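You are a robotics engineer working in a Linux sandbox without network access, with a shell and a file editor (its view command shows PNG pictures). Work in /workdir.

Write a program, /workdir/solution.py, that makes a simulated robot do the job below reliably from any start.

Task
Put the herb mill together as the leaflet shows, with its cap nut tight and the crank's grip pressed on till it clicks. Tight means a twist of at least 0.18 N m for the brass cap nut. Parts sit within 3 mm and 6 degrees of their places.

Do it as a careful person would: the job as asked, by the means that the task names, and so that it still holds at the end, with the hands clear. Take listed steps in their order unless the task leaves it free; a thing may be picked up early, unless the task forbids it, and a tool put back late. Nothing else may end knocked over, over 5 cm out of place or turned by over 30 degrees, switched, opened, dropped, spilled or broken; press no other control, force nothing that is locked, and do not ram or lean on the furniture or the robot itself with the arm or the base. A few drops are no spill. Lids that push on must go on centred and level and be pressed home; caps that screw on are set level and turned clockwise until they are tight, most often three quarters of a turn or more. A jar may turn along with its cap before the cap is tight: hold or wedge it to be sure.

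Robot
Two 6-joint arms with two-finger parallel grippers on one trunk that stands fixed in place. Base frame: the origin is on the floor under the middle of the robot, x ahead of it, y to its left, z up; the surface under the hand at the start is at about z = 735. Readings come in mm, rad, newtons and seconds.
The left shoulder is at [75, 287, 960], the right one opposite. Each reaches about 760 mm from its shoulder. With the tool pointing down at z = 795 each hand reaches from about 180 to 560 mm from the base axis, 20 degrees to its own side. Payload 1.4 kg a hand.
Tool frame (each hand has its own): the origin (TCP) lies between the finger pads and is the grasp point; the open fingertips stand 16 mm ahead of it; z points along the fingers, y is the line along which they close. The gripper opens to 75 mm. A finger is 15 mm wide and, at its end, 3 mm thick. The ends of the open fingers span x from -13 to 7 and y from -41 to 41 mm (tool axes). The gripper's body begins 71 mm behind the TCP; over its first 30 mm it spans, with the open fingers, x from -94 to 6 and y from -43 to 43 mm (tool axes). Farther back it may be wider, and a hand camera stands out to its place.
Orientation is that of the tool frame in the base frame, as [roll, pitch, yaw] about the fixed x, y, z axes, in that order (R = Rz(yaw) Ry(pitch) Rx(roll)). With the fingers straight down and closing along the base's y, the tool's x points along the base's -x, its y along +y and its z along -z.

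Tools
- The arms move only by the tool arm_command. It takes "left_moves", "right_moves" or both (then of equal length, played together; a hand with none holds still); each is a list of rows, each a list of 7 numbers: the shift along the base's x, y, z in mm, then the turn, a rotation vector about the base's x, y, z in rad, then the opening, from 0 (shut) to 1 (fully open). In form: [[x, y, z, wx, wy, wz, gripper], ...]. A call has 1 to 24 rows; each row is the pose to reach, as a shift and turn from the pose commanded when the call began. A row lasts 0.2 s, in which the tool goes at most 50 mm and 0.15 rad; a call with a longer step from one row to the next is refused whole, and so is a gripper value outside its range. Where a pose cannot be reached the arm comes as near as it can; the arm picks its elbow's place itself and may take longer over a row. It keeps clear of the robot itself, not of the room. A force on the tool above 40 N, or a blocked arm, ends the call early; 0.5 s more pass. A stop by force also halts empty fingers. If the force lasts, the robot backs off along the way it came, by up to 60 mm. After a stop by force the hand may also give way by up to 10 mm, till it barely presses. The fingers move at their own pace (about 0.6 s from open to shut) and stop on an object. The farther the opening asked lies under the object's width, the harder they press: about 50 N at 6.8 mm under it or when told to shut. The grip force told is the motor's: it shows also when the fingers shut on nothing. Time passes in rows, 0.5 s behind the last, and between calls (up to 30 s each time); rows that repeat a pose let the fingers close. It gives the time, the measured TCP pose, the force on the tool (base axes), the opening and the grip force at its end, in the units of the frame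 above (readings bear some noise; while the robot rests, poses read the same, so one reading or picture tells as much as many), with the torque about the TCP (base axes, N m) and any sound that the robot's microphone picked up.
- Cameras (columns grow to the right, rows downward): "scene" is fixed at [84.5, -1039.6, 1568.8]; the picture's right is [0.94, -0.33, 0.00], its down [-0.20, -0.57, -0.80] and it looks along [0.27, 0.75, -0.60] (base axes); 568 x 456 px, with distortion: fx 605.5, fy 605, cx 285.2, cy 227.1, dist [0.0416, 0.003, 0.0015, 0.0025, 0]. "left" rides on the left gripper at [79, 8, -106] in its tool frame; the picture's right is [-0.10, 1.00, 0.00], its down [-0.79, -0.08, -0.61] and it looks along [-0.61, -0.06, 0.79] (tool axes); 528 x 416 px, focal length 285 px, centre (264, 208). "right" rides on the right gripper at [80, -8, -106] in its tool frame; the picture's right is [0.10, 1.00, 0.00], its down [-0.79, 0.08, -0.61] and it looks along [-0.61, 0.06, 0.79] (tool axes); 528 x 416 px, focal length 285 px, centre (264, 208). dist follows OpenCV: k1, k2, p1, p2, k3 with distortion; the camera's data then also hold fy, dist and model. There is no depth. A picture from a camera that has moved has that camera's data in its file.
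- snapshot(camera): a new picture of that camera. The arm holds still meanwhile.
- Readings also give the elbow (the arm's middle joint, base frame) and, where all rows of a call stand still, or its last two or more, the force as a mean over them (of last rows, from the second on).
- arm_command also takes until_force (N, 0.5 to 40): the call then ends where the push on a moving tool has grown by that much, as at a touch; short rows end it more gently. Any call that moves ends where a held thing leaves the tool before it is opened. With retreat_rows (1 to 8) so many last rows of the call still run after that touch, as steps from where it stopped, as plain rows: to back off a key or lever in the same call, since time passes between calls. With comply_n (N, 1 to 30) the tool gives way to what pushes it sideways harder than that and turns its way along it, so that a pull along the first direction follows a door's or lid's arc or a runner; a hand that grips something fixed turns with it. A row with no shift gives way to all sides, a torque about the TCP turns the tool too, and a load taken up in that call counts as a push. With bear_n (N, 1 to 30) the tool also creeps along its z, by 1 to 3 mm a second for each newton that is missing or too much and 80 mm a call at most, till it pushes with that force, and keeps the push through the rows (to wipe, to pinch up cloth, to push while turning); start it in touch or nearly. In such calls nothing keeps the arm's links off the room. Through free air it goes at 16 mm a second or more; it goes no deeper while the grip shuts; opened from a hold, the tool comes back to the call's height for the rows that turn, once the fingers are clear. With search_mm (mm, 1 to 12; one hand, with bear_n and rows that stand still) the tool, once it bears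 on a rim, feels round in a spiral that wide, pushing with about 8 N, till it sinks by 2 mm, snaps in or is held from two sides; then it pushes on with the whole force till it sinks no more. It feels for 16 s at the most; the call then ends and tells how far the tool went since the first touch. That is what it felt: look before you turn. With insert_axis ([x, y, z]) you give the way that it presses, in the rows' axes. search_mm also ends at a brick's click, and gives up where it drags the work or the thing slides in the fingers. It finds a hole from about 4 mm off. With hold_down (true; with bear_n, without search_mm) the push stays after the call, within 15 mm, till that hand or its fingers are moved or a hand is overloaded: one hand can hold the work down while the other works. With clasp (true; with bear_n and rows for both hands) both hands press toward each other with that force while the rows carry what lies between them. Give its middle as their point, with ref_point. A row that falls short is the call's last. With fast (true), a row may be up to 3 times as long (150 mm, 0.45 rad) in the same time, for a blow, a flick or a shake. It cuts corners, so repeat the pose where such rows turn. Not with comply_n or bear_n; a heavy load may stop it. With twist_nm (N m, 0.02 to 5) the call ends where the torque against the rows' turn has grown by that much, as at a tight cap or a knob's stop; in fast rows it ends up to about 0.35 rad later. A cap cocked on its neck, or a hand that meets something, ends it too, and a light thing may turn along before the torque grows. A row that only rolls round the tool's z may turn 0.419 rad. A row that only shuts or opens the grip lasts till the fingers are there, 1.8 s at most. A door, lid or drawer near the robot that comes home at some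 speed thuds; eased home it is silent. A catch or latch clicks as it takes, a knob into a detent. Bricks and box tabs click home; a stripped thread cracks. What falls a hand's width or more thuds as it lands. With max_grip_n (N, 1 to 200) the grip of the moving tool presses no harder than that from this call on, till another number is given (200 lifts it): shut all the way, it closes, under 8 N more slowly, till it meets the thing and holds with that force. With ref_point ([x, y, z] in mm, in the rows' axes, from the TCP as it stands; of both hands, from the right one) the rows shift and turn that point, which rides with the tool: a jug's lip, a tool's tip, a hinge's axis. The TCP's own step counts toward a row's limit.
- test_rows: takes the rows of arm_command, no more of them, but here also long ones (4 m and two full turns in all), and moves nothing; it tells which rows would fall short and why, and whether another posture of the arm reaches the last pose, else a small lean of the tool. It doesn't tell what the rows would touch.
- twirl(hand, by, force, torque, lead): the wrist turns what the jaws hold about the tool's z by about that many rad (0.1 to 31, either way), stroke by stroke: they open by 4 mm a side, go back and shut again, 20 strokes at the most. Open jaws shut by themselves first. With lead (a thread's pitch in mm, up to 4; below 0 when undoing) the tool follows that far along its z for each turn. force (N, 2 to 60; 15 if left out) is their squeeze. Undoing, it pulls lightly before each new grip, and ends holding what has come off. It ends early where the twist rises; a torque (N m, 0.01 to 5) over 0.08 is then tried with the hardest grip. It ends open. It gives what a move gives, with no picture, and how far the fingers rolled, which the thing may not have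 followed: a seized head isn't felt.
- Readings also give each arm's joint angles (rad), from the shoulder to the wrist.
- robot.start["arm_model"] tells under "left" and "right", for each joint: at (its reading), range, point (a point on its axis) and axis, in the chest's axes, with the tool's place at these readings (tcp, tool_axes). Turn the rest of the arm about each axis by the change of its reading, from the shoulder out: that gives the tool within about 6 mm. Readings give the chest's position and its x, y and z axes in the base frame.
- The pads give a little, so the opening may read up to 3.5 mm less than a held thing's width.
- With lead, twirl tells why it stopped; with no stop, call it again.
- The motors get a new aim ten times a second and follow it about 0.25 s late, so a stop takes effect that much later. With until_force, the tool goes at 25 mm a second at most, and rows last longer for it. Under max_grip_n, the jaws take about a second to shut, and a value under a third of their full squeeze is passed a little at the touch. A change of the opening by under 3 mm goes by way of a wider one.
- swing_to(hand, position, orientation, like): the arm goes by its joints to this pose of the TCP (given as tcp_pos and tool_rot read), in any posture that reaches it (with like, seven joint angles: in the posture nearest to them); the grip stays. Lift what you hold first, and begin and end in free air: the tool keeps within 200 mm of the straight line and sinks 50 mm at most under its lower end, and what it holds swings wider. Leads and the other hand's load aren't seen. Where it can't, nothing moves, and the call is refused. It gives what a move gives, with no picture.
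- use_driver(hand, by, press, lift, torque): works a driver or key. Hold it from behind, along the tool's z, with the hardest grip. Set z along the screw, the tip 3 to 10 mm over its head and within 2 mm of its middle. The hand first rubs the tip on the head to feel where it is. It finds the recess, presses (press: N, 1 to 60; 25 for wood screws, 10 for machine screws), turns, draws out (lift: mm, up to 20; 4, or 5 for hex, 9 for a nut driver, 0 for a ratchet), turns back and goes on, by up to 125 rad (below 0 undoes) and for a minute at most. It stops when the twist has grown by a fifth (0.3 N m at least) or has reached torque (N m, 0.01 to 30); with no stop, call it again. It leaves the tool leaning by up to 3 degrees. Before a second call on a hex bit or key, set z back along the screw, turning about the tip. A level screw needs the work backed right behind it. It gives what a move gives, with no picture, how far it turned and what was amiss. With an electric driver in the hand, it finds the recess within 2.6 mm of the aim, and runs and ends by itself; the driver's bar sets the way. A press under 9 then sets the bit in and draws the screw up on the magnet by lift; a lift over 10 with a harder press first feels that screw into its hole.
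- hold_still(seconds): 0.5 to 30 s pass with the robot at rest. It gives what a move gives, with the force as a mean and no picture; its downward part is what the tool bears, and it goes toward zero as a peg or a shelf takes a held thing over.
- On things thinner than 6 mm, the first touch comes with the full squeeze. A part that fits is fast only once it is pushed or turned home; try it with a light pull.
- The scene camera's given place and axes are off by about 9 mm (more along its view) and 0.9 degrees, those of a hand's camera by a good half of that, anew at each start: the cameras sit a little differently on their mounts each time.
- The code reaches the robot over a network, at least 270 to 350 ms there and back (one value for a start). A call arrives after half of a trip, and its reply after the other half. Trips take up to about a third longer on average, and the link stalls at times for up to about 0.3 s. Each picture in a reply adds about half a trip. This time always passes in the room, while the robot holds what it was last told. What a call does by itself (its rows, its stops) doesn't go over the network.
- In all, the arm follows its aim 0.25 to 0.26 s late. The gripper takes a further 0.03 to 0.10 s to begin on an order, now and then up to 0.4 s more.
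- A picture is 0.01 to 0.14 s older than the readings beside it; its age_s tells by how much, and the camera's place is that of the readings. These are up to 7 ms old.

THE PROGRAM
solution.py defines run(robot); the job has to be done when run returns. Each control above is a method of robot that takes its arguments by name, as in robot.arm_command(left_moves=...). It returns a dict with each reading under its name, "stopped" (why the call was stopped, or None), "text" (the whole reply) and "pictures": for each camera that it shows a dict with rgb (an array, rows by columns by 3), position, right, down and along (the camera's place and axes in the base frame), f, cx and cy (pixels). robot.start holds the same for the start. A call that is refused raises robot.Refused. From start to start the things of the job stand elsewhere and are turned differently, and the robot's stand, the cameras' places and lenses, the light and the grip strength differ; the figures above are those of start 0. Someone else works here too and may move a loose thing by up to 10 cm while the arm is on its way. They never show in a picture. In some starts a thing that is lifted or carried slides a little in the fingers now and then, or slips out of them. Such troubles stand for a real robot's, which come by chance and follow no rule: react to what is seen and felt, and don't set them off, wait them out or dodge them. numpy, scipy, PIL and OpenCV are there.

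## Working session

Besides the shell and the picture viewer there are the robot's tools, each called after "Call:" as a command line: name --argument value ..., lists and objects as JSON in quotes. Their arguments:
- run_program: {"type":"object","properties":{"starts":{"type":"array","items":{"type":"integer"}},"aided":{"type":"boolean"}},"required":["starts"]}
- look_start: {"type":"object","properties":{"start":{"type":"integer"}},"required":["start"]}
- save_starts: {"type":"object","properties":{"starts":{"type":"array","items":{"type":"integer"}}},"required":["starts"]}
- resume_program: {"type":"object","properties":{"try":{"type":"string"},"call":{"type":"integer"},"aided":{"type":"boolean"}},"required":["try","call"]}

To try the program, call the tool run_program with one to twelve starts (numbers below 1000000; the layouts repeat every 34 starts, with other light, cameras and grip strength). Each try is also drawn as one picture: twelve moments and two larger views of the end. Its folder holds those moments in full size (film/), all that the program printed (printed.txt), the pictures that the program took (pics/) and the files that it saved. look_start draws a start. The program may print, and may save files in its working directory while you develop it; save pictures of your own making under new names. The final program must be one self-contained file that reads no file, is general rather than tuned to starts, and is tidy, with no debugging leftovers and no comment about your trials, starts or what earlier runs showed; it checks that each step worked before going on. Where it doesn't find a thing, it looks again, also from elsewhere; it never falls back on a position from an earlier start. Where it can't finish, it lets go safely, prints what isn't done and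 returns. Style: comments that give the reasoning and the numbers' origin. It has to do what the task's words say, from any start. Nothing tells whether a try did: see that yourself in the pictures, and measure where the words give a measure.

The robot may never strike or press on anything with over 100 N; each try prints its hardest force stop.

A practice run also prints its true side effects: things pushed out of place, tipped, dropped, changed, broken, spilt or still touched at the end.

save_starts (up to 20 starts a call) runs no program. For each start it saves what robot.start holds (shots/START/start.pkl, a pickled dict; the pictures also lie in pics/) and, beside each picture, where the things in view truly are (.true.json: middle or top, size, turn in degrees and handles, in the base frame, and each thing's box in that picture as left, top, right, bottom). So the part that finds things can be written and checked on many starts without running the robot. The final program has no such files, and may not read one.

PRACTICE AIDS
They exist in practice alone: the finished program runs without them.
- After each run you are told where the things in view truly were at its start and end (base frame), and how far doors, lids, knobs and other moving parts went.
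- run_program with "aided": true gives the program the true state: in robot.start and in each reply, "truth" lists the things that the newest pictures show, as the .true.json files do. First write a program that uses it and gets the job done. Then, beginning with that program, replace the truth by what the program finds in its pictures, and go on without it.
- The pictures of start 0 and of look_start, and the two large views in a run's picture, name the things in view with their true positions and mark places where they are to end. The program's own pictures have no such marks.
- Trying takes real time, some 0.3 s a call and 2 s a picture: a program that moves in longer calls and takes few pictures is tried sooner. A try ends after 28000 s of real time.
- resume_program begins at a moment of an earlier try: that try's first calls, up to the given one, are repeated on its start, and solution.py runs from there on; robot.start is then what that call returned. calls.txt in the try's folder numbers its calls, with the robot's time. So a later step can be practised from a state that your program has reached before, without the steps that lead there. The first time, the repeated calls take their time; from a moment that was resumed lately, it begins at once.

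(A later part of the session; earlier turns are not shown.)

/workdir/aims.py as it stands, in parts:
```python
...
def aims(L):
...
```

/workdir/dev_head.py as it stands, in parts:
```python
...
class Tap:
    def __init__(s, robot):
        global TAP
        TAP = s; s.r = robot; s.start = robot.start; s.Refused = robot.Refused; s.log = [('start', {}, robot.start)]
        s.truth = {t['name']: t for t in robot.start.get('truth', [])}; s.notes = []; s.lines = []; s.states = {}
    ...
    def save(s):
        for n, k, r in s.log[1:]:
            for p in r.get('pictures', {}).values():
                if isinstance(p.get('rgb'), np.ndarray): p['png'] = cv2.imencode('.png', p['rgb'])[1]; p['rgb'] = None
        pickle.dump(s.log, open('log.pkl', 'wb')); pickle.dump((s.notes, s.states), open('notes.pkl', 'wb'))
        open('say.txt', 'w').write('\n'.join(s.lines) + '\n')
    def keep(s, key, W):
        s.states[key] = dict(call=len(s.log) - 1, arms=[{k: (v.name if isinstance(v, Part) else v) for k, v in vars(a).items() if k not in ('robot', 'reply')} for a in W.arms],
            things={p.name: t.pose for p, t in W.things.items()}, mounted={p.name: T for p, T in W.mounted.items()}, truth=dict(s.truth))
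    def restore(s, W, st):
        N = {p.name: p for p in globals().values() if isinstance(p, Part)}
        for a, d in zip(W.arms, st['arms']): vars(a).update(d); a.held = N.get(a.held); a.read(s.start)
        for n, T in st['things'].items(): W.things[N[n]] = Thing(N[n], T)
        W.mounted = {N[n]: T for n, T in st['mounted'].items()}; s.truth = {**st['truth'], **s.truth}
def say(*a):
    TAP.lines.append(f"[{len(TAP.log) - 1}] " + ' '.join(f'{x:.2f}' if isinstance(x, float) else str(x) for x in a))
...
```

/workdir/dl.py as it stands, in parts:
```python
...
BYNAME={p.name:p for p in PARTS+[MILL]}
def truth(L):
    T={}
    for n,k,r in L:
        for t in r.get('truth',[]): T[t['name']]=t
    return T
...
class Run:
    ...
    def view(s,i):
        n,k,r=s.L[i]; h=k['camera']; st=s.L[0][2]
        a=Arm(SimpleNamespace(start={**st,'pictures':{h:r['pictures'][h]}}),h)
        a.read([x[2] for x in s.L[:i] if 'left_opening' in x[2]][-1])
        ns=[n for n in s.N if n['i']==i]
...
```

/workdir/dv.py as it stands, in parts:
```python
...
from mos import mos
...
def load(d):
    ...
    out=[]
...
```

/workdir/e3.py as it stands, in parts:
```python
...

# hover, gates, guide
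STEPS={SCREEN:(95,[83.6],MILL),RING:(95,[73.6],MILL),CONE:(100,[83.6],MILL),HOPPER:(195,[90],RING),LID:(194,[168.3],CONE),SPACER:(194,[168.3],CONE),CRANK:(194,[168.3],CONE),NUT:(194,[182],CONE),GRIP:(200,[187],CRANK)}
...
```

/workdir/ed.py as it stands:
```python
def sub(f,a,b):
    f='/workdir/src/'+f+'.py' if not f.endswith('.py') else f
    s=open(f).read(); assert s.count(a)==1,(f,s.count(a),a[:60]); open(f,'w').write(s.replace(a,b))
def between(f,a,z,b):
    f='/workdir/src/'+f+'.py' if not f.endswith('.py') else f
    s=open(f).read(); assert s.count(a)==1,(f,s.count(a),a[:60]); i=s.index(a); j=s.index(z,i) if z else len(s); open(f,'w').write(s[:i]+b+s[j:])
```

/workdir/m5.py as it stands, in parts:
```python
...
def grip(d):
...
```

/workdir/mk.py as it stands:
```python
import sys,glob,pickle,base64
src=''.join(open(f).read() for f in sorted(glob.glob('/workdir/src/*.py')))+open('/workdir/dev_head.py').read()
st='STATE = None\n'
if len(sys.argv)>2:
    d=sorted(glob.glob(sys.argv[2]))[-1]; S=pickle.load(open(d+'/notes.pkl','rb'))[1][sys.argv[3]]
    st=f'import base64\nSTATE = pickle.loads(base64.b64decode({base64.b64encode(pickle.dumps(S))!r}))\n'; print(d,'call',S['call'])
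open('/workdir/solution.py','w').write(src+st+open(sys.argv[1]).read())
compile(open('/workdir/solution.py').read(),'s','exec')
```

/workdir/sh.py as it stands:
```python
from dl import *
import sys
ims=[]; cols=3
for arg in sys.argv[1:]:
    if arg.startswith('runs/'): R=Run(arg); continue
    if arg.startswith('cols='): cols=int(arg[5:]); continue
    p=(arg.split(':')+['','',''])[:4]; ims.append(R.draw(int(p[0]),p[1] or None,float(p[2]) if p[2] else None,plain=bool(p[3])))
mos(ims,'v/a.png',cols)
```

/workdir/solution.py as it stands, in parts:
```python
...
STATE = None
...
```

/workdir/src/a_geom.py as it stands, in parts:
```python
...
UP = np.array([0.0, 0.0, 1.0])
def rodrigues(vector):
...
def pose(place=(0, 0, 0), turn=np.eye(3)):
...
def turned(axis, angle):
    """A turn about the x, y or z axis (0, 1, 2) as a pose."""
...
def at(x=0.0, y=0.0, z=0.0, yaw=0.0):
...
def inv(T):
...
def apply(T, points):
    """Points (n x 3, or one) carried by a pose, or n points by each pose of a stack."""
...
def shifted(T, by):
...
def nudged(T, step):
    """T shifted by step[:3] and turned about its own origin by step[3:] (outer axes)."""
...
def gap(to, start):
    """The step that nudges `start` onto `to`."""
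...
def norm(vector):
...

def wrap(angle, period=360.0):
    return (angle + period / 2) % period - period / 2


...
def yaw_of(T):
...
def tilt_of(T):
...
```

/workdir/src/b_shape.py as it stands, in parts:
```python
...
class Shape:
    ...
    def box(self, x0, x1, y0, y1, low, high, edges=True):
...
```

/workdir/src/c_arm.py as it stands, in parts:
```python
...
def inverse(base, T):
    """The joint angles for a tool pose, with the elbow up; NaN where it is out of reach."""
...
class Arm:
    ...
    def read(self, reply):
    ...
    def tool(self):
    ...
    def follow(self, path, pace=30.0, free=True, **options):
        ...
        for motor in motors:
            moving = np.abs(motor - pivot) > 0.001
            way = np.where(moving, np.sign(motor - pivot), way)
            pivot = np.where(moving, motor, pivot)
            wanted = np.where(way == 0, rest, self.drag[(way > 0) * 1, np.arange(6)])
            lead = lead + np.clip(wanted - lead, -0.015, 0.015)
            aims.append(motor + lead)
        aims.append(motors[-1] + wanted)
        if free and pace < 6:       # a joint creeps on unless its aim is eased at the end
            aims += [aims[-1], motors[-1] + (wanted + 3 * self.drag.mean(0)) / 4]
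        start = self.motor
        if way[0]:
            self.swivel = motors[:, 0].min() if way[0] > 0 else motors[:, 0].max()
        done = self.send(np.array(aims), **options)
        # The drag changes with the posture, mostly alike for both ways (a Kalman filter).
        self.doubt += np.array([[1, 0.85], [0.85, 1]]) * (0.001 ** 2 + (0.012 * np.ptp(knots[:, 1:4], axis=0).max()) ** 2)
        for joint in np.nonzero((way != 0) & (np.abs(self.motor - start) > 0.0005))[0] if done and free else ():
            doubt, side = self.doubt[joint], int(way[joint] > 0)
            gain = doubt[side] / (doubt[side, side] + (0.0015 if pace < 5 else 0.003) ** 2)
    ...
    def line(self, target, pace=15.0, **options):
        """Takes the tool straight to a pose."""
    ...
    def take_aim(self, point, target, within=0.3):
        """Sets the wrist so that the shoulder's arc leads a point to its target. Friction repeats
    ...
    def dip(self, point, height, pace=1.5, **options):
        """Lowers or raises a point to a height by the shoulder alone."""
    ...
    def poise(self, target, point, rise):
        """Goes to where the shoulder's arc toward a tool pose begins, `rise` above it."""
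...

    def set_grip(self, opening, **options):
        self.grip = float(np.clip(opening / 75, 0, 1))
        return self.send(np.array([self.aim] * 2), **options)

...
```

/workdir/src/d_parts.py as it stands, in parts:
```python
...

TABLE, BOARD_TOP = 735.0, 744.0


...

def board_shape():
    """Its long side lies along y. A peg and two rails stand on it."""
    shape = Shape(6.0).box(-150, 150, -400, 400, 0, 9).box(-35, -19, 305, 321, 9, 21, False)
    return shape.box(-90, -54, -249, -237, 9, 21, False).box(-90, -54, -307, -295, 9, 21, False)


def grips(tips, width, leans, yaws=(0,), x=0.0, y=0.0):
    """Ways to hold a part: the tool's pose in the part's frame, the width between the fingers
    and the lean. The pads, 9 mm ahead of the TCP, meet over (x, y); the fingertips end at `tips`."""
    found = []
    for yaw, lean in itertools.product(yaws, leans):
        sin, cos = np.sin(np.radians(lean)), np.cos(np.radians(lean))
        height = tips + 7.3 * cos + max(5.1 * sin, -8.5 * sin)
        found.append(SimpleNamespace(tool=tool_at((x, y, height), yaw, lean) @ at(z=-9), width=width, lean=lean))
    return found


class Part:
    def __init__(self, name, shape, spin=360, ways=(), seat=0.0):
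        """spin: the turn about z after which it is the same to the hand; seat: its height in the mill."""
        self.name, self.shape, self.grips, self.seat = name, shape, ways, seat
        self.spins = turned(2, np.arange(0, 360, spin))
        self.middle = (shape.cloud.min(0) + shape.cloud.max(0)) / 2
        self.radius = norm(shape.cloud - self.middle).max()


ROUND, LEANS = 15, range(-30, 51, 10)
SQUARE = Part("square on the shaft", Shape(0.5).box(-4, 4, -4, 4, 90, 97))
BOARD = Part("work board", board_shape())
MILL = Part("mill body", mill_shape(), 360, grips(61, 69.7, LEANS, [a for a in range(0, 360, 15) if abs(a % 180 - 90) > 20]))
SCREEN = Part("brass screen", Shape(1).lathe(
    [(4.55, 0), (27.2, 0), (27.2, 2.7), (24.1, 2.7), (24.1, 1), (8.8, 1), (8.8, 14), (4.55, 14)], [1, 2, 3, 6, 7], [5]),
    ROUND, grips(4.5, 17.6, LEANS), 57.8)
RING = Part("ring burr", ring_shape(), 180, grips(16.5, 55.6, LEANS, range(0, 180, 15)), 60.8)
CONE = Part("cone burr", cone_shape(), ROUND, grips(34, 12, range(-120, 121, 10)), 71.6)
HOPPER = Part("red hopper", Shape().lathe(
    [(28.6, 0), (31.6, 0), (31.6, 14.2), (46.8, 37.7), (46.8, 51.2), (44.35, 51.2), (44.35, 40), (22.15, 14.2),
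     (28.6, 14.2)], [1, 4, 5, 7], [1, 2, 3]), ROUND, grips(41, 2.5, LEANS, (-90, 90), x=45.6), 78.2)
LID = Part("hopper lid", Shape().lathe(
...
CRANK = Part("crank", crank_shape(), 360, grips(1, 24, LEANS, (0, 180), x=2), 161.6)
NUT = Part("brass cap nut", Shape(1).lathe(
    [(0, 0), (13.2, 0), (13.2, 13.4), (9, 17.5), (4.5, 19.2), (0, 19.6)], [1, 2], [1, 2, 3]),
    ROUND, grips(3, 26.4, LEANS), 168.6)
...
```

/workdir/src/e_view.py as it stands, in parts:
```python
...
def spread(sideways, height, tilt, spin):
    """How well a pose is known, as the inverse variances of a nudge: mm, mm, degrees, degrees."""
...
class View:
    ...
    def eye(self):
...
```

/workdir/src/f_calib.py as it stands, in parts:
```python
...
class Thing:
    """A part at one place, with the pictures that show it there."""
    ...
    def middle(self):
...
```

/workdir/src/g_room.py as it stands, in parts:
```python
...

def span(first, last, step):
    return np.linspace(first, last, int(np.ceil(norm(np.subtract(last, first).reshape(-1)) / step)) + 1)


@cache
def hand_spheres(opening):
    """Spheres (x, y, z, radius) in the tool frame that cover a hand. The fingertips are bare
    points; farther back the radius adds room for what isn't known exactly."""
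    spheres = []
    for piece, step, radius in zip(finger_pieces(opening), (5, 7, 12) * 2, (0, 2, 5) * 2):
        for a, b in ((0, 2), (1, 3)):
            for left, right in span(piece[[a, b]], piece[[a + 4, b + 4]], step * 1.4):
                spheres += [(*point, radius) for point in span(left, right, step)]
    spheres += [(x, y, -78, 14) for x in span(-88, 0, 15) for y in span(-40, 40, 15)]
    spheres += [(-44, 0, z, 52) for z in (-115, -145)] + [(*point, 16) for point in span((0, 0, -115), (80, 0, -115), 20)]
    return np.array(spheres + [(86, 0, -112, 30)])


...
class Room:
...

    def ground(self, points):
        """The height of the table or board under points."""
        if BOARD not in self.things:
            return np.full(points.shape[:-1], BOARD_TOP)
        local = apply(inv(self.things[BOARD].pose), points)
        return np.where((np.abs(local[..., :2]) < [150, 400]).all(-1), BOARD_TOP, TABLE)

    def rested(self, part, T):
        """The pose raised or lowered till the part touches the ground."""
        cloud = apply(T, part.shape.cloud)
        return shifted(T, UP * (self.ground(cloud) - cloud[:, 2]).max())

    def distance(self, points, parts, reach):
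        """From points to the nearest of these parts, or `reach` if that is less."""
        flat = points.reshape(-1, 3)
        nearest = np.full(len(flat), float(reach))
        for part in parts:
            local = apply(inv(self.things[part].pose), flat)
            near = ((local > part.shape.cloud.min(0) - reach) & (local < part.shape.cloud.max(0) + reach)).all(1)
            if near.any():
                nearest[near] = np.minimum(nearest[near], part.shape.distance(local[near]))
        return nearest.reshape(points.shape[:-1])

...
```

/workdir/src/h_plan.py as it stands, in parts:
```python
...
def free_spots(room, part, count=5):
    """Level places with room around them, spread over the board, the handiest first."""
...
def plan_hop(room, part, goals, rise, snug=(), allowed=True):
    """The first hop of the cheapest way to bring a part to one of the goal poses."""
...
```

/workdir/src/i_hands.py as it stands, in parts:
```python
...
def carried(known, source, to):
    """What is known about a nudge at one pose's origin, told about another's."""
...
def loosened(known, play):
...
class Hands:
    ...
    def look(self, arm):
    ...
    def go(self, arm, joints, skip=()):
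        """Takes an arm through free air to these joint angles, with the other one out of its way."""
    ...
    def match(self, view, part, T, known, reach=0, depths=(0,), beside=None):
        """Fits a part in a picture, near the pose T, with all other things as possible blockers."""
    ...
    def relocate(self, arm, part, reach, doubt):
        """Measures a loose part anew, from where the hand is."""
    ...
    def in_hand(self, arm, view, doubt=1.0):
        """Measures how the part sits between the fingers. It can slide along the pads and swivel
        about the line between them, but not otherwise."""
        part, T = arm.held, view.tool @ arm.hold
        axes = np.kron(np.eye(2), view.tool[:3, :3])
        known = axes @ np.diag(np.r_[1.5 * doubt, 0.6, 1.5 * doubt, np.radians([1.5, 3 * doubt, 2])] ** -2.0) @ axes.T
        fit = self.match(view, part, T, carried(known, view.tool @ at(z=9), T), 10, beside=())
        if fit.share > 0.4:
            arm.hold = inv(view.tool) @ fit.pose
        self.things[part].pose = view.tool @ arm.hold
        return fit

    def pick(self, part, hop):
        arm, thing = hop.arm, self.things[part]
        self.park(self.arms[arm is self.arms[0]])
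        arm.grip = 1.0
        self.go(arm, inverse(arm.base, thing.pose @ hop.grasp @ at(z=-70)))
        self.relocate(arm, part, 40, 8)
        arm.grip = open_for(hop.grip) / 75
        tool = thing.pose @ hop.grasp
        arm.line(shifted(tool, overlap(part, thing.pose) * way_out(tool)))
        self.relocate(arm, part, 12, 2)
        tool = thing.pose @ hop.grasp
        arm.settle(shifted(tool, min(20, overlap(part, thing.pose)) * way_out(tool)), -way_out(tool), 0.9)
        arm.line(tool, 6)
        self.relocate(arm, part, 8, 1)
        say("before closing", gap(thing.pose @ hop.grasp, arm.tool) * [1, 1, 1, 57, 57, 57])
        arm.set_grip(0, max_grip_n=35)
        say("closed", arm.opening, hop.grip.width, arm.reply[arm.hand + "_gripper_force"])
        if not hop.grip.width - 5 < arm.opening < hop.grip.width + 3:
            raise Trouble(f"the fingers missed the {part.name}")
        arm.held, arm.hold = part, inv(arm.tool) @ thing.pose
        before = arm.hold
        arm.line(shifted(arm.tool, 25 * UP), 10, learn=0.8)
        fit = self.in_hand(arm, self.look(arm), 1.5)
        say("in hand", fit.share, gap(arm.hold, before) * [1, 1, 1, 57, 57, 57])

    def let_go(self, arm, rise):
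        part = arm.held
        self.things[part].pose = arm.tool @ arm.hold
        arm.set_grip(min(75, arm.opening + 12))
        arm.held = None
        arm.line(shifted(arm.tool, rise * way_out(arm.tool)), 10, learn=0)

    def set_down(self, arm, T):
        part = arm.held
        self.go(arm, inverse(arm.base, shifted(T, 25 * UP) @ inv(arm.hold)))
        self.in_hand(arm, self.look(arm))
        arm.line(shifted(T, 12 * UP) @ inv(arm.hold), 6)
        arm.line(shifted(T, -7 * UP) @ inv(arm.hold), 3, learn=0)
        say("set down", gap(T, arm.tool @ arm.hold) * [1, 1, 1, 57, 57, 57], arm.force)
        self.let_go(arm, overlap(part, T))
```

```bash
cd /workdir; python3 - <<'E'
from ed import *
sub('c_arm','''        if free and pace < 6:       # a joint creeps on unless its aim is eased at the end
            aims += [aims[-1], motors[-1] + (wanted + 3 * self.drag.mean(0)) / 4]
''','')
between('i_hands','        tool = thing.pose @ hop.grasp\n        arm.settle','        say("before closing"','''        tool = thing.pose @ hop.grasp
        arm.poise(tool, PADS, 8)
        self.relocate(arm, part, 8, 1)
        arm.touch_down(thing.pose @ hop.grasp, PADS)
        self.relocate(arm, part, 8, 1)
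''')
sub('i_hands','arm.set_grip(0, max_grip_n=35)','arm.set_grip(0, max_grip_n=200)')
sub('i_hands','25 * UP), 10, learn=0.8)','25 * UP), 10)')
sub('i_hands','10, learn=0)','10, free=False)')
sub('i_hands','3, learn=0)','3, free=False)')
sub('i_hands','view.tool @ at(z=9), T)','view.tool @ pose(PADS), T)')
sub('d_parts','@ at(z=-9), width','@ pose(-PADS), width')
sub('d_parts','TABLE, BOARD_TOP = 735.0, 744.0','TABLE, BOARD_TOP = 735.0, 744.0\nPADS = np.array([0.0, 0.0, 9.0])        # the middle of the finger pads, in the tool frame')
sub('c_arm','    def set_grip','''    def touch_down(self, target, point, within=0.9):
        """Ends the arc at a tool pose in free air; if the shoulder stops short or long, once more."""
        goal = apply(target, point)
        for _ in range(4):
            self.take_aim(point, goal, within / 2)
            self.dip(point, goal[2])
            if norm(apply(self.tool, point) - goal) < 1.5 * within:
                break
            within *= 1.2
            self.dip(point, goal[2] + 7)

    def set_grip''')
s=open('e3.py').read(); s=s[:s.index('# hover, gates')]; open('e_setup.py','w').write(s)
E
cat > e8.py <<'E'
D6=np.array([1,1,1,57.3,57.3,57.3])
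def tpose(t,P): return at(*t['centre'],t['yaw'])@pose(-P.middle)
def truth_in_mill(P):
    t,m=TAP.truth[P.name],TAP.truth['mill body']; return (np.array(t['centre'])-m['centre']+[0,0,MILL.middle[2]-P.middle[2]],t['yaw'],t['tilt'])
def sight(W,arm,G,first):
    v=W.look(arm); out=[]
    if arm.held: f=W.in_hand(arm,v); out.append(f.share)
    known=spread(4,4,1.5,2) if first else spread(1.5,1.5,0.5,0.5); M=W.things[MILL].pose
    f=W.match(v,MILL,M,known,20 if first else 0); out.append(f.share)
    if f.share>0.62 and f.length>200: M=f.pose; known=known+f.weight
    T=M
    for Q,local in W.mounted.items(): W.things[Q].pose=M@local
    if G is not MILL:
        T=M@at(0,0,G.seat,yaw_of(W.mounted[G]))
        f=W.match(v,G,T,carried(loosened(known,spread(0.6,0.2,0.8,1 if G is not CRANK else 5)),M,T),6); out+=[f.share,f.length/100]
        if f.share>0.4: T=f.pose; W.mounted[G]=nudged(np.eye(4),gap(inv(M)@T,np.eye(4)))
    for Q,local in W.mounted.items(): W.things[Q].pose=M@local
    return T@at(0,0,-G.seat),np.array(out)*100,v
def run(robot):
    robot=Tap(robot)
    try:
        W=Hands(robot); robot.restore(W,STATE); part=CRANK
        M=W.things[MILL].pose; W.mounted[CONE]=at(0,0,CONE.seat,robot.truth['cone burr']['yaw']-yaw_of(M))
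        for k in range(3):
            W.things[part].pose=tpose(TAP.truth[part.name],part)
            goals=[M@at(0,0,part.seat,yaw_of(W.mounted[CONE])+a) for a in (0,90,180,270)]
            hop=plan_hop(W.room,part,goals,33,W.mounted,np.abs([g.lean for g in part.grips])<15)
            say('==',part.name,hop.arm.hand,'lean',hop.grip.lean,'final',hop.final,hop.cost,hop.to[:3,3])
            W.pick(part,hop); arm=hop.arm
            if hop.final: break
            W.set_down(arm,hop.to)
        yaw=yaw_of(inv(M)@hop.to)
        W.go(arm,inverse(arm.base,shifted(hop.to,33*UP)@inv(arm.hold)))
        axis,sh,v=sight(W,arm,CONE,True)
        def frame(z): return pose(apply(axis,[0,0,z]),(W.things[MILL].pose@turned(2,yaw))[:3,:3])
        def where(): return gap(arm.tool@arm.hold,frame((inv(axis)@arm.tool@arm.hold)[2,3]))*D6,(inv(axis)@arm.tool@arm.hold)[2,3]
        say('hover',where(),sh)
        arm.poise(frame(176)@inv(arm.hold),arm.hold[:3,3],12)
        for k in range(2):
            axis,sh,v=sight(W,arm,CONE,False); say('poised',where(),sh); arm.take_aim(arm.hold[:3,3],frame(174)[:3,3])
        arm.dip(arm.hold[:3,3],frame(173)[2,3]); robot.keep('over',W)
        for k in range(5):
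            axis,sh,v=sight(W,arm,CONE,False); say('over',where(),sh); arm.take_aim(arm.hold[:3,3],frame(168.6)[:3,3])
            axis,sh,v=sight(W,arm,CONE,False); say('aimed',where(),sh)
            arm.dip(arm.hold[:3,3],frame(160)[2,3],free=False); say('dipped',where(),arm.force)
            axis,sh,v=sight(W,arm,CONE,False); say('seen',where(),sh,truth_in_mill(CRANK),truth_in_mill(CONE))
            if where()[1]<165.5: break
            arm.dip(arm.hold[:3,3],frame(173)[2,3])
        arm.line(frame(157)@inv(arm.hold),2,free=False); axis,sh,v=sight(W,arm,CONE,False); say('seen',where(),sh,truth_in_mill(CRANK))
        W.let_go(arm,35); W.mounted[CRANK]=at(0,0,CRANK.seat,yaw); axis,sh,v=sight(W,arm,CRANK,False); say(sh,truth_in_mill(CRANK)); robot.keep('end',W)
    except Exception: print(traceback.format_exc()[-500:])
    robot.save()
E
python3 mk.py e8.py 'runs/014_start14' crank; sed -n 234,240p runs/014_start14/calls.txt | cut -c1-120
```

```text
runs/014_start14 call 236
234 512.5 s arm_command
235 512.8 s snapshot
236 513.5 s snapshot
237 518.0 s arm_command
238 522.1 s arm_command
239 522.4 s snapshot
240 525.6 s arm_command
```

Call:
resume_program --try "014_start14" --call 236 --aided true

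```text
start 14: the program ran to its end; ended at 507 s after 0 calls; force stops 0; side effects: none; picture: runs/020_start14/film.png
truly, at the start (base frame, mm): mill body middle [409.0, 32.0, 786.0], turned 0.0 degrees; brass screen middle [372.0, 223.0, 751.0], turned -30.0 degrees; ring burr middle [477.0, 387.0, 759.0], turned 2.0 degrees; cone burr middle [350.0, 357.0, 799.0], turned 52.0 degrees; red hopper middle [596.0, 46.0, 769.0], turned 156.0 degrees; hopper lid middle [575.0, -273.0, 756.0], turned -153.0 degrees; white spacer middle [514.0, 187.0, 751.0], turned -157.0 degrees; crank middle [461.0, -266.0, 757.0], turned -75.0 degrees; catch box middle [628.0, -112.0, 761.0], turned 178.0 degrees; brass cap nut middle [300.0, -248.0, 747.0], turned 176.0 degrees; crank grip middle [346.0, -234.0, 762.0], turned -178.0 degrees; mill work board middle [461.0, 16.0, 745.0], turned -90.0 degrees
truly, at the end (base frame, mm): mill body middle [409.0, 32.0, 786.0], turned 0.0 degrees; ring burr middle [409.0, 32.0, 820.0], turned 0.0 degrees; cone burr middle [409.0, 32.0, 871.0], turned 46.0 degrees; red hopper middle [409.0, 32.0, 848.0], turned 79.0 degrees; hopper lid middle [409.0, 33.0, 879.0], turned -56.0 degrees; white spacer middle [410.0, 33.0, 899.0], turned -90.0 degrees; crank middle [461.0, -266.0, 757.0], turned -75.0 degrees; catch box middle [628.0, -112.0, 761.0], turned 179.0 degrees; brass cap nut middle [300.0, -248.0, 747.0], turned 176.0 degrees; crank grip middle [346.0, -234.0, 762.0], turned -178.0 degrees; mill work board middle [461.0, 16.0, 745.0], turned -90.0 degrees
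Traceback (most recent call last):
  File "solution.py", line 1241, in run
    W=Hands(robot); robot.restore(W,STATE); part=CRANK
  File "solution.py", line 1080, in __init__
    self.arms = [Arm(robot, hand) for hand in BASES]
                 ~~~^^^^^^^^^^^^^
  File "solution.py", line 320, in __init__
    picture = robot.start["pictures"][hand]
              ~~~~~~~~~~~~~~~~~~~~~~~^^^^^^
KeyError: 'right'
```

```bash
cd /workdir; ls runs | tail -2; cat runs/020*/say.txt | cut -c1-220
```

```text
019_start14
020_start14
```

```bash
cd /workdir; cat > mk.py <<'E'
import sys,glob,pickle,base64
src=''.join(open(f).read() for f in sorted(glob.glob('/workdir/src/*.py')))+open('/workdir/dev_head.py').read()
st='STATE = None\n'
if len(sys.argv)>2:
    d=sorted(glob.glob(sys.argv[2]))[-1]; S=pickle.load(open(d+'/notes.pkl','rb'))[1][sys.argv[3]]; L=pickle.load(open(d+'/log.pkl','rb'))
    last=[r for n,k,r in L[:S['call']+1] if 'left_opening' in r][-1]
    S['start']={**last,'pictures':{h:{k:v for k,v in p.items() if k!='rgb'} for h,p in L[0][2]['pictures'].items()}}
    S['call']+=S.get('offset',0)
    st=f'import base64\nSTATE = pickle.loads(base64.b64decode({base64.b64encode(pickle.dumps(S))!r}))\n'; print(d,'call',S['call'])
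open('/workdir/solution.py','w').write(src+st+open(sys.argv[1]).read())
compile(open('/workdir/solution.py').read(),'s','exec')
E
python3 - <<'E'
from ed import *
sub('dev_head.py',"s.start = robot.start; s.Refused = robot.Refused; s.log = [('start', {}, robot.start)]","s.start = STATE['start'] if STATE else robot.start; s.Refused = robot.Refused; s.log = [('start', {}, s.start)]")
sub('dev_head.py',"dict(call=len(s.log) - 1,","dict(call=len(s.log) - 1, offset=STATE['call'] if STATE else 0,")
E
python3 mk.py e8.py 'runs/014_start14' crank; tail -2 runs/020*/calls.txt
```

```text
runs/014_start14 call 236
235 505.7 s snapshot
236 506.4 s snapshot
```

Call:
resume_program --try "014_start14" --call 236 --aided true

```text
start 14: the program ran to its end; ended at 661 s after 72 calls; force stops 0; side effects: none; picture: runs/021_start14/film.png
truly, at the start (base frame, mm): mill body middle [409.0, 32.0, 786.0], turned 0.0 degrees; brass screen middle [372.0, 223.0, 751.0], turned -30.0 degrees; ring burr middle [477.0, 387.0, 759.0], turned 2.0 degrees; cone burr middle [350.0, 357.0, 799.0], turned 52.0 degrees; red hopper middle [596.0, 46.0, 769.0], turned 156.0 degrees; hopper lid middle [575.0, -273.0, 756.0], turned -153.0 degrees; white spacer middle [514.0, 187.0, 751.0], turned -157.0 degrees; crank middle [461.0, -266.0, 757.0], turned -75.0 degrees; catch box middle [628.0, -112.0, 761.0], turned 178.0 degrees; brass cap nut middle [300.0, -248.0, 747.0], turned 176.0 degrees; crank grip middle [346.0, -234.0, 762.0], turned -178.0 degrees; mill work board middle [461.0, 16.0, 745.0], turned -90.0 degrees
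truly, at the end (base frame, mm): mill body middle [409.0, 32.0, 786.0], turned 0.0 degrees; ring burr middle [409.0, 32.0, 820.0], turned 0.0 degrees; cone burr middle [410.0, 32.0, 872.0], turned 45.0 degrees; red hopper middle [409.0, 32.0, 848.0], turned 79.0 degrees; hopper lid middle [410.0, 32.0, 879.0], turned -56.0 degrees; white spacer middle [410.0, 32.0, 899.0], turned -90.0 degrees; crank middle [435.0, 7.0, 913.0], turned -45.0 degrees; catch box middle [628.0, -112.0, 761.0], turned 179.0 degrees; brass cap nut middle [300.0, -248.0, 747.0], turned 176.0 degrees; crank grip middle [346.0, -234.0, 762.0], turned -178.0 degrees; mill work board middle [461.0, 16.0, 745.0], turned -90.0 degrees
truly, parts that move: door lever turns from 0 (shut) to 40 (open) degrees: -0 at the start, -0 to -0 on the way, -0 at the end
```

```bash
cd /workdir; cat runs/021*/say.txt | cut -c1-220
```

```text
[0] == crank right lean 0 final False 15.34 [339.9 -97.3 744. ]
[14] before closing [-0.4 -0.1 -0.1 -0.1 -1.4 -0.1]
[15] closed 23.10 24 58.10
[17] in hand 0.88372093 [-0.4  0.2  0.4  0.4 -0.1  0.4]
[21] set down [ 2.2  1.3  1.4  0.2 -0.3 -0.1] [-3.5 -1.7  5.9]
[23] == crank left lean 10 final True 3.54 [410.9  36.  901.3]
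[42] before closing [-1.1  0.5 -3.   0.9 -0.7  0.2]
[43] closed 22.90 24 57.80
[45] in hand 0.8740485 [-0.7 -0.3  1.1  0.2 -0.3  0.3]
[47] hover (array([-0.4,  0.5, -0. ,  0.3,  0.2,  0. ]), np.float64(193.0482185485927)) [86.  89.6 64.3 95.8]
[49] poised (array([ 1.7,  0.1, -0. , -1.1, -1.5, -0.2]), np.float64(188.2662312080712)) [86.5 86.8 92.9 89.8]
[55] poised (array([ 1.1, -1. ,  0. , -1.4, -1.2, -0.5]), np.float64(185.31728106220854)) [86.8 83.7 78.2 83.6]
[59] over (array([ 0.7, -0.9,  0. , -0.3,  0.5, -0.4]), np.float64(168.1657128610114)) [82.3 81.  78.1 64.9]
[65] aimed (array([ 1.1, -0.6,  0. , -0.2,  0.5, -0.6]), np.float64(167.28342746623437)) [80.1 80.9 79.7 61.5]
[66] dipped (array([ 1.8, -1.2,  0. ,  0. ,  0.9, -0.5]), np.float64(161.23456642686298)) [-0.5  0.7  0. ]
[67] seen (array([ 1.6, -1.7,  0. , -0. ,  0.9, -0.6]), np.float64(162.0271187419401)) [79.5 82.7 70.2 74. ] (array([ 22. , -21. , 163.9]), -45.0, 3) (array([-1. ,  1. , 72.3]), 45.0, 1)
[69] seen (array([ 1.3, -1.5,  0. , -0.7, -0.8,  0. ]), np.float64(160.46087451796657)) [80.4 87.4 64.8 74.3] (array([ 22. , -21. , 162.9]), -45.0, 1)
[72] [ 85.3  45.4 518.3] (array([ 26. , -25. , 155.9]), -45.0, 15)
```

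```bash
cd /workdir; export OPENBLAS_NUM_THREADS=1; python3 sh.py runs/021_start14 67:crank:70:p 69:crank:70:p 72:crank:110:p; python3 -c "
from dl import *
R=Run('runs/021_start14')
for i in (67,69,72): print({k:(t['centre'],t['yaw'],t['tilt'],t['foot_top_z']) for k,t in R.view(i).truth.items() if k in ('crank','cone burr','white spacer','mill body')})"
```

```text
{'mill body': ([409.0, 32.0, 786.0], 0.0, 0, [744.0, 828.0]), 'cone burr': ([408.0, 33.0, 872.0], 45.0, 1, [816.0, 928.0]), 'white spacer': ([408.0, 34.0, 899.0], -91.0, 0, [892.0, 907.0]), 'crank': ([431.0, 11.0, 921.0], -45.0, 3, [906.0, 936.0])}
{'mill body': ([409.0, 32.0, 786.0], 0.0, 0, [744.0, 828.0]), 'cone burr': ([408.0, 33.0, 872.0], 45.0, 1, [816.0, 928.0]), 'white spacer': ([408.0, 33.0, 899.0], -91.0, 0, [892.0, 906.0]), 'crank': ([431.0, 11.0, 920.0], -45.0, 1, [906.0, 934.0])}
{'mill body': ([409.0, 32.0, 786.0], 0.0, 0, [744.0, 828.0]), 'cone burr': ([410.0, 32.0, 872.0], 45.0, 1, [816.0, 927.0]), 'white spacer': ([410.0, 32.0, 899.0], -90.0, 1, [892.0, 907.0]), 'crank': ([435.0, 7.0, 913.0], -45.0, 15, [889.0, 937.0])}
```

View /workdir/v/a.png

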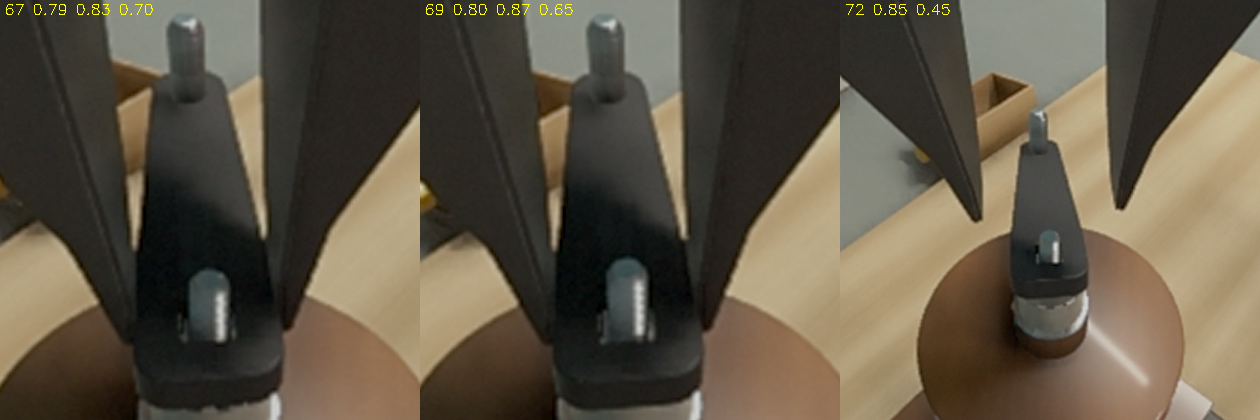

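```bash
cd /workdir; python3 - <<'E'
s=open('e8.py').read(); head=s[:s.index('def run(')]
head+='''
def fetch(W,part,goals,rise,allowed=True):
    for k in range(4):
        W.things[part].pose=tpose(TAP.truth[part.name],part); tilted=TAP.truth[part.name]['tilt']>4
        hop=plan_hop(W.room,part,goals,rise,W.mounted,allowed)
        say('==',part.name,hop.arm.hand,'lean',hop.grip.lean,'final',hop.final,hop.cost,hop.to[:3,3])
        W.pick(part,hop); arm=hop.arm
        if hop.final and not tilted: return hop
        W.set_down(arm,hop.to if not hop.final else at(*free_spots(W.room,part)[0],yaw_of(arm.tool@arm.hold))); W.look(arm)
def tr(*P): return [truth_in_mill(p) for p in P]
'''
open('e_head.py','w').write(head)
open('e9.py','w').write(head+'''
def run(robot):
    robot=Tap(robot)
    try:
        W=Hands(robot); robot.restore(W,STATE); part=NUT; M=W.things[MILL].pose
        hop=fetch(W,NUT,[M@at(0,0,part.seat)],26,np.abs([g.lean for g in part.grips])<5); arm=hop.arm
        yaw=yaw_of(inv(M)@hop.to)
        W.go(arm,inverse(arm.base,shifted(hop.to,26*UP)@inv(arm.hold)))
        axis,sh,v=sight(W,arm,CONE,True)
        def frame(z): return pose(apply(axis,[0,0,z]),(W.things[MILL].pose@turned(2,yaw))[:3,:3])
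        def where(): return gap(arm.tool@arm.hold,frame((inv(axis)@arm.tool@arm.hold)[2,3]))*D6,(inv(axis)@arm.tool@arm.hold)[2,3].round(1)
        say('hover',where(),sh)
        arm.poise(frame(181)@inv(arm.hold),arm.hold[:3,3],8)
        for k in range(2):
            axis,sh,v=sight(W,arm,CONE,False); say('poised',where(),sh,tr(NUT)); arm.take_aim(arm.hold[:3,3],frame(181)[:3,3])
        arm.dip(arm.hold[:3,3],frame(177)[2,3],free=False); W.look(arm); say('dipped',where(),arm.force,tr(NUT,CRANK))
        arm.line(frame(165)@inv(arm.hold),2,free=False); W.look(arm); say('pressed',where(),arm.force,tr(NUT,CRANK)); robot.keep('on',W)
        for k in range(3):
            r=arm.read(robot.twirl(hand=arm.hand,by=3,force=15,torque=0.25,lead=1)); say(r['text'][:0]); W.look(arm); say('twirled',where(),arm.force,arm.opening,tr(NUT,CRANK,CONE))
    except Exception: print(traceback.format_exc()[-500:])
    robot.save()
''')
E
python3 mk.py e9.py 'runs/021_start14' end; tail -1 runs/021*/calls.txt
```

```text
runs/021_start14 call 308
308 660.9 s snapshot
```

Call:
resume_program --try "021_start14" --call 308 --aided true

```text
start 14: the program ran to its end; ended at 661 s after 0 calls; force stops 0; side effects: none; picture: runs/022_start14/film.png
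truly, at the start (base frame, mm): mill body middle [409.0, 32.0, 786.0], turned 0.0 degrees; brass screen middle [372.0, 223.0, 751.0], turned -30.0 degrees; ring burr middle [477.0, 387.0, 759.0], turned 2.0 degrees; cone burr middle [350.0, 357.0, 799.0], turned 52.0 degrees; red hopper middle [596.0, 46.0, 769.0], turned 156.0 degrees; hopper lid middle [575.0, -273.0, 756.0], turned -153.0 degrees; white spacer middle [514.0, 187.0, 751.0], turned -157.0 degrees; crank middle [461.0, -266.0, 757.0], turned -75.0 degrees; catch box middle [628.0, -112.0, 761.0], turned 178.0 degrees; brass cap nut middle [300.0, -248.0, 747.0], turned 176.0 degrees; crank grip middle [346.0, -234.0, 762.0], turned -178.0 degrees; mill work board middle [461.0, 16.0, 745.0], turned -90.0 degrees
truly, at the end (base frame, mm): mill body middle [409.0, 32.0, 786.0], turned 0.0 degrees; ring burr middle [409.0, 32.0, 820.0], turned 0.0 degrees; cone burr middle [410.0, 32.0, 872.0], turned 45.0 degrees; red hopper middle [409.0, 32.0, 848.0], turned 79.0 degrees; hopper lid middle [409.0, 32.0, 879.0], turned -56.0 degrees; white spacer middle [409.0, 32.0, 899.0], turned -91.0 degrees; crank middle [435.0, 7.0, 913.0], turned -45.0 degrees; catch box middle [628.0, -112.0, 761.0], turned 179.0 degrees; brass cap nut middle [300.0, -248.0, 747.0], turned 176.0 degrees; crank grip middle [346.0, -234.0, 762.0], turned -178.0 degrees; mill work board middle [461.0, 16.0, 745.0], turned -90.0 degrees
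truly, parts that move: door lever turns from 0 (shut) to 40 (open) degrees: -0 at the start, -0 to -0 on the way, -0 at the end
ck (most recent call last):
  File "solution.py", line 1253, in run
    hop=fetch(W,NUT,[M@at(0,0,part.seat)],26,np.abs([g.lean for g in part.grips])<5); arm=hop.arm
  File "solution.py", line 1242, in fetch
    hop=plan_hop(W.room,part,goals,rise,W.mounted,allowed)
  File "solution.py", line 1053, in plan_hop
    raise Trouble(f"no hand can take the {part.name} from where it lies to where it belongs")
<run_path>.Trouble: no hand can take the brass cap nut from where it lies to where it belongs
```

```bash
cd /workdir; cat runs/022*/say.txt | sed 's/array//g; s/np.float64//g' | cut -c1-330
```

```text
(no output)
```

```bash
cd /workdir; export OPENBLAS_NUM_THREADS=1; python3 - <<'E'
from ed import *
between('d_parts','def board_shape','def grips','''def board_shape():
    shape = Shape(6.0)
    for block in BOARD_BLOCKS:
        shape.box(*block[:4], 0, block[4], block is BOARD_BLOCKS[0])
    return shape


''')
sub('d_parts','PADS = ','''# The board (its long side along y), its peg and its two rails: x and y from and to, and height.
BOARD_BLOCKS = [(-150, 150, -400, 400, 9), (-35, -19, 305, 321, 21), (-90, -54, -249, -237, 21), (-90, -54, -307, -295, 21)]
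PADS = ''')
sub('d_parts','''        self.radius = norm(shape.cloud - self.middle).max()
''','''        self.radius = norm(shape.cloud - self.middle).max()

    @cached_property
    def balance(self):
        """The centre of its weight."""
        grid = np.stack(np.meshgrid(*np.linspace(self.shape.cloud.min(0), self.shape.cloud.max(0), 30).T), -1).reshape(-1, 3)
        return grid[self.shape.distance(grid) < 0].mean(0)

    @cached_property
    def skin(self):
        """Points about 3 mm apart all over its convex hull."""
        points = [row for a, b, c in self.shape.cloud[ConvexHull(self.shape.cloud).simplices]
                  for left, right in span([a, a], [b, c], 4) for row in span(left, right, 3)]
        return np.array(points)[np.unique(np.round(np.array(points) / 2), axis=0, return_index=True)[1]]
''')
between('g_room','def span(','@cache\ndef hand_sph','')
sub('a_geom','def wrap(','''def span(first, last, step):
    return np.linspace(first, last, int(np.ceil(norm(np.subtract(last, first).reshape(-1)) / step)) + 1)


def wrap(''')
between('g_room','    def ground(','    def distance(','''    def ground(self, points):
        """The height of the table or board under points."""
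        if BOARD not in self.things:
            return np.full(points.shape[:-1], BOARD_TOP)
        x, y, _ = np.moveaxis(apply(inv(self.things[BOARD].pose), points), -1, 0)
        return TABLE + np.max([height * ((x > x0) & (x < x1) & (y > y0) & (y < y1)) for x0, x1, y0, y1, height in BOARD_BLOCKS], 0)

    def rested(self, part, T):
        """The pose in which a part comes to rest when it is let down from T: it tips for as
        long as its weight sinks."""
        centre, turn = apply(T, part.balance), T[:3, :3]
        ways = np.vstack([np.zeros(3), turned(2, np.arange(0, 360, 30))[:, :3, 0]])
        for step in np.radians([3] * 25 + [1] * 3 + [0.3] * 3):
            turns = rodrigues(step * ways) @ turn
            skin = centre + (part.skin - part.balance) @ np.swapaxes(turns, 1, 2)
            lift = (self.ground(skin) - skin[..., 2]).max(1)
            turn = turns[(lift + 0.05 * step * ways.any(1)).argmin()]
        return pose(centre + lift.min() * UP, turn) @ pose(-part.balance)

''')
E
cat > z1.py <<'E'
from dl import *
import json
for s in range(34):
    d={}
    for f in glob.glob(f'shots/{s}/pics/*.true.json'):
        for t in json.load(open(f))['things']: d[t['name']]=t
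    if 'mill work board' not in d: continue
    R=Room([]); b=d['mill work board']; R.things[BOARD]=Thing(BOARD,at(*b['centre'][:2],735,b['yaw']+90)); o=[]
    for n,t in d.items():
        if n in BYNAME and t['tilt']<60:
            P=BYNAME[n]; T=R.rested(P,tpose(t)); z=apply(T,P.middle)[2]
            if abs(tilt_of(T)-t['tilt'])>2.5 or abs(z-t['centre'][2])>1.6: o.append(f"{n.split()[-1]} {t['tilt']}/{tilt_of(T):.0f} dz{z-t['centre'][2]:.0f}")
    print(s,*o,sep='; ',end=' | ')
E
time python3 z1.py
```

```text
0; body 3/0 dz1 | 1 | 2; box 0/8 dz5 | 3; nut 43/26 dz2 | 4 | 5; crank 8/0 dz7 | 6; body 5/6 dz2 | 7 | 8; hopper 0/15 dz10 | 9 | 10; crank 26/30 dz0 | 11 | 12; crank 19/1 dz5 | 13 | 14; nut 17/25 dz2 | 15 | 17 | 18; crank 0/14 dz7 | 19; crank 0/0 dz4 | 20 | 21; crank 0/28 dz4 | 22; crank 10/16 dz3 | 23 | 24 | 25 | 26; crank 10/9 dz3 | 27 | 28 | 29; body 2/0 dz2 | 30 | 31 | 32; body 3/0 dz-0 | 33; nut 18/25 dz2 | 
real	0m16.196s
user	0m14.061s
sys	0m1.999s
```

```bash
cd /workdir; sed -i 's/W.things\[part\].pose=tpose(TAP.truth\[part.name\],part); tilted/W.things[part].pose=W.room.rested(part,tpose(TAP.truth[part.name],part)); tilted/' e_head.py e9.py; python3 mk.py e9.py 'runs/021_start14' end
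```

```text
runs/021_start14 call 308
```

Call:
resume_program --try "021_start14" --call 308 --aided true

```text
start 14: the program ran to its end; ended at 833 s after 74 calls; force stops 0; side effects: mill crank is still touched; picture: runs/023_start14/film.png
truly, at the start (base frame, mm): mill body middle [409.0, 32.0, 786.0], turned 0.0 degrees; brass screen middle [372.0, 223.0, 751.0], turned -30.0 degrees; ring burr middle [477.0, 387.0, 759.0], turned 2.0 degrees; cone burr middle [350.0, 357.0, 799.0], turned 52.0 degrees; red hopper middle [596.0, 46.0, 769.0], turned 156.0 degrees; hopper lid middle [575.0, -273.0, 756.0], turned -153.0 degrees; white spacer middle [514.0, 187.0, 751.0], turned -157.0 degrees; crank middle [461.0, -266.0, 757.0], turned -75.0 degrees; catch box middle [628.0, -112.0, 761.0], turned 178.0 degrees; brass cap nut middle [300.0, -248.0, 747.0], turned 176.0 degrees; crank grip middle [346.0, -234.0, 762.0], turned -178.0 degrees; mill work board middle [461.0, 16.0, 745.0], turned -90.0 degrees
truly, at the end (base frame, mm): mill body middle [409.0, 32.0, 786.0], turned 0.0 degrees; ring burr middle [409.0, 32.0, 820.0], turned -1.0 degrees; cone burr middle [409.0, 31.0, 872.0], turned 41.0 degrees; red hopper middle [410.0, 31.0, 848.0], turned 79.0 degrees; hopper lid middle [410.0, 31.0, 879.0], turned -56.0 degrees; white spacer middle [410.0, 30.0, 899.0], turned -87.0 degrees; crank middle [433.0, 6.0, 920.0], turned -48.0 degrees; catch box middle [629.0, -112.0, 761.0], turned 179.0 degrees; brass cap nut middle [399.0, 55.0, 887.0], turned 177.0 degrees; crank grip middle [346.0, -234.0, 762.0], turned -178.0 degrees; mill work board middle [461.0, 16.0, 745.0], turned -90.0 degrees
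truly, parts that move: door lever turns from 0 (shut) to 40 (open) degrees: -0 at the start, -0 to -0 on the way, -0 at the end
```

```bash
cd /workdir; cat > last.sh <<'E'
d=$(ls -d runs/* | tail -1); echo $d; cat $d/say.txt | sed 's/array//g; s/np.float64//g; s/, \+/,/g' | cut -c1-${1:-260} | tail -${2:-60}
E
sh last.sh 330
```

```text
runs/023_start14
[0] == brass cap nut right lean -20 final False 11.21 [ 337.4 -114.   744. ]
[17] before closing [-0.4  0.2  0.9  1.8 -5.5 -0.1]
[18] closed 25.60 26.40 58.40
[20] in hand 0.929528 [-0.2 -0.8 -0.6 -0.5 -3.2 -0.4]
[24] set down [-0.4 -3.  -8.7 -1.4 -0.6  0.5] [-2.8 -1.2  8.3]
[27] == brass cap nut left lean 0 final True 1.43 [410.7  36.2 908.7]
[52] before closing [-1.5  2.5 -6.2  0.2  0.5  0.4]
[53] closed 25.30 26.40 57.90
[55] in hand 0.8039216 [-0.5  4.3 -0.  -1.1  1.3 -0.1]
[59] hover (([ 2.2,-3.6,0.1,-0.2,1.6,-0.6]),(194.0)) [88.5 81.2  0.   0. ]
[61] poised (([-1.5,-1.5,0. ,-0.7,-0.8,0.4]),(188.6)) [91.4 80.   0.   0. ] [(([ -2.,-5.,193.]),-13.0,2)]
[64] poised (([ 0.4,-0.2,0. ,-0.6,-1.3,0.4]),(186.2)) [92.4 81.6  0.   0. ] [(([ -1.,-5.,191.]),-13.0,2)]
[66] dipped (([-1.5,0.9,-0. ,0. ,-0.1,0.4]),(176.7)) [-4.3  2.8  1.8] [(([ -2.,-4.,183.]),-14.0,1),(([ 26. ,-25. ,155.9]),-45.0,14)]
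[68] pressed (([ 1.4,-5.1,0.1,-1.7,-1. ,-0.1]),(176.0)) [ 2.4 -0.6 10.3] [(([  0.,-10.,183.]),-14.0,2),(([ 28. ,-30. ,154.9]),-45.0,17)]
[69]   !! twirl None ['fingers rolled: 3.002','strokes: 2']
[69] 
[70] twirled (([  -6.2,16.5,-0.3,0.8,4.3,-171.6]),(164.0)) [ 0.1 -1.9  3.7] 37.00 [(([ -9.,24.,133.]),177.0,0),(([ 24. ,-26. ,159.9]),-53.0,9),(([ 1. ,0. ,72.3]),37.0,2)]
[71]   !! twirl the jaws are shut,and hold nothing ['fingers rolled: 0.0','strokes: 0']
[71] 
[72] twirled (([  -0.5,18. ,-0.3,3.1,5.4,-172.3]),(163.9)) [ 3.9 -3.1  4.6] 0.10 [(([-10.,23.,133.]),177.0,0),(([ 24. ,-26. ,163.9]),-48.0,5),(([ 1. ,-1. ,72.3]),41.0,1)]
[73]   !! twirl the jaws are shut,and hold nothing ['fingers rolled: 0.0','strokes: 0']
[73] 
[74] twirled (([  -1. ,18.3,-0.3,3. ,5.4,-172.3]),(164.1)) [ 3.  -2.8  3.9] 0.10 [(([-10.,23.,133.]),177.0,0),(([ 24. ,-26. ,162.9]),-48.0,5),(([ 0. ,-1. ,72.3]),41.0,1)]
```

```bash
cd /workdir; export OPENBLAS_NUM_THREADS=1; python3 sh.py runs/023_start14 17:nut 22:nut 52:nut 55:nut 64:nut:60 70::150:p; python3 -c "
from dl import *
R=Run('runs/023_start14')
for n in R.N:
    if 'nut' in n['part']: t=R.view(n['i']).truth.get(n['part']); print(n['i'],apply(n['pose'],NUT.middle)-t['centre'],tilt_of(n['pose']).round(),t['tilt'],round(n['share'],2))"
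```

```text
3 [-0.4  -0.24  4.51] 26.0 17 0.93
5 [-1.67 -0.    4.27] 27.0 17 0.92
7 [-2.13  0.01  4.01] 30.0 17 0.8
17 [-2.51  0.09  4.14] 33.0 17 0.77
20 [-2.88 -0.05  4.24] 36.0 17 0.93
22 [-2.77  3.35  7.29] 1.0 18 0.94
31 [ -5.38  -3.98 -10.08] 2.0 0 0.87
33 [-8.06 -4.5  -9.7 ] 3.0 0 0.81
35 [-9.05 -3.86 -9.14] 4.0 0 0.74
52 [-9.71 -4.57 -8.53] 4.0 0 0.74
55 [-10.1   -4.19  -6.9 ] 2.0 4 0.8
59 [ 0.4  11.64 -8.78] 2.0 1 0.88
61 [ 0.2  10.74 -7.57] 2.0 2 0.91
64 [ 0.78 11.3  -7.93] 2.0 2 0.92
```

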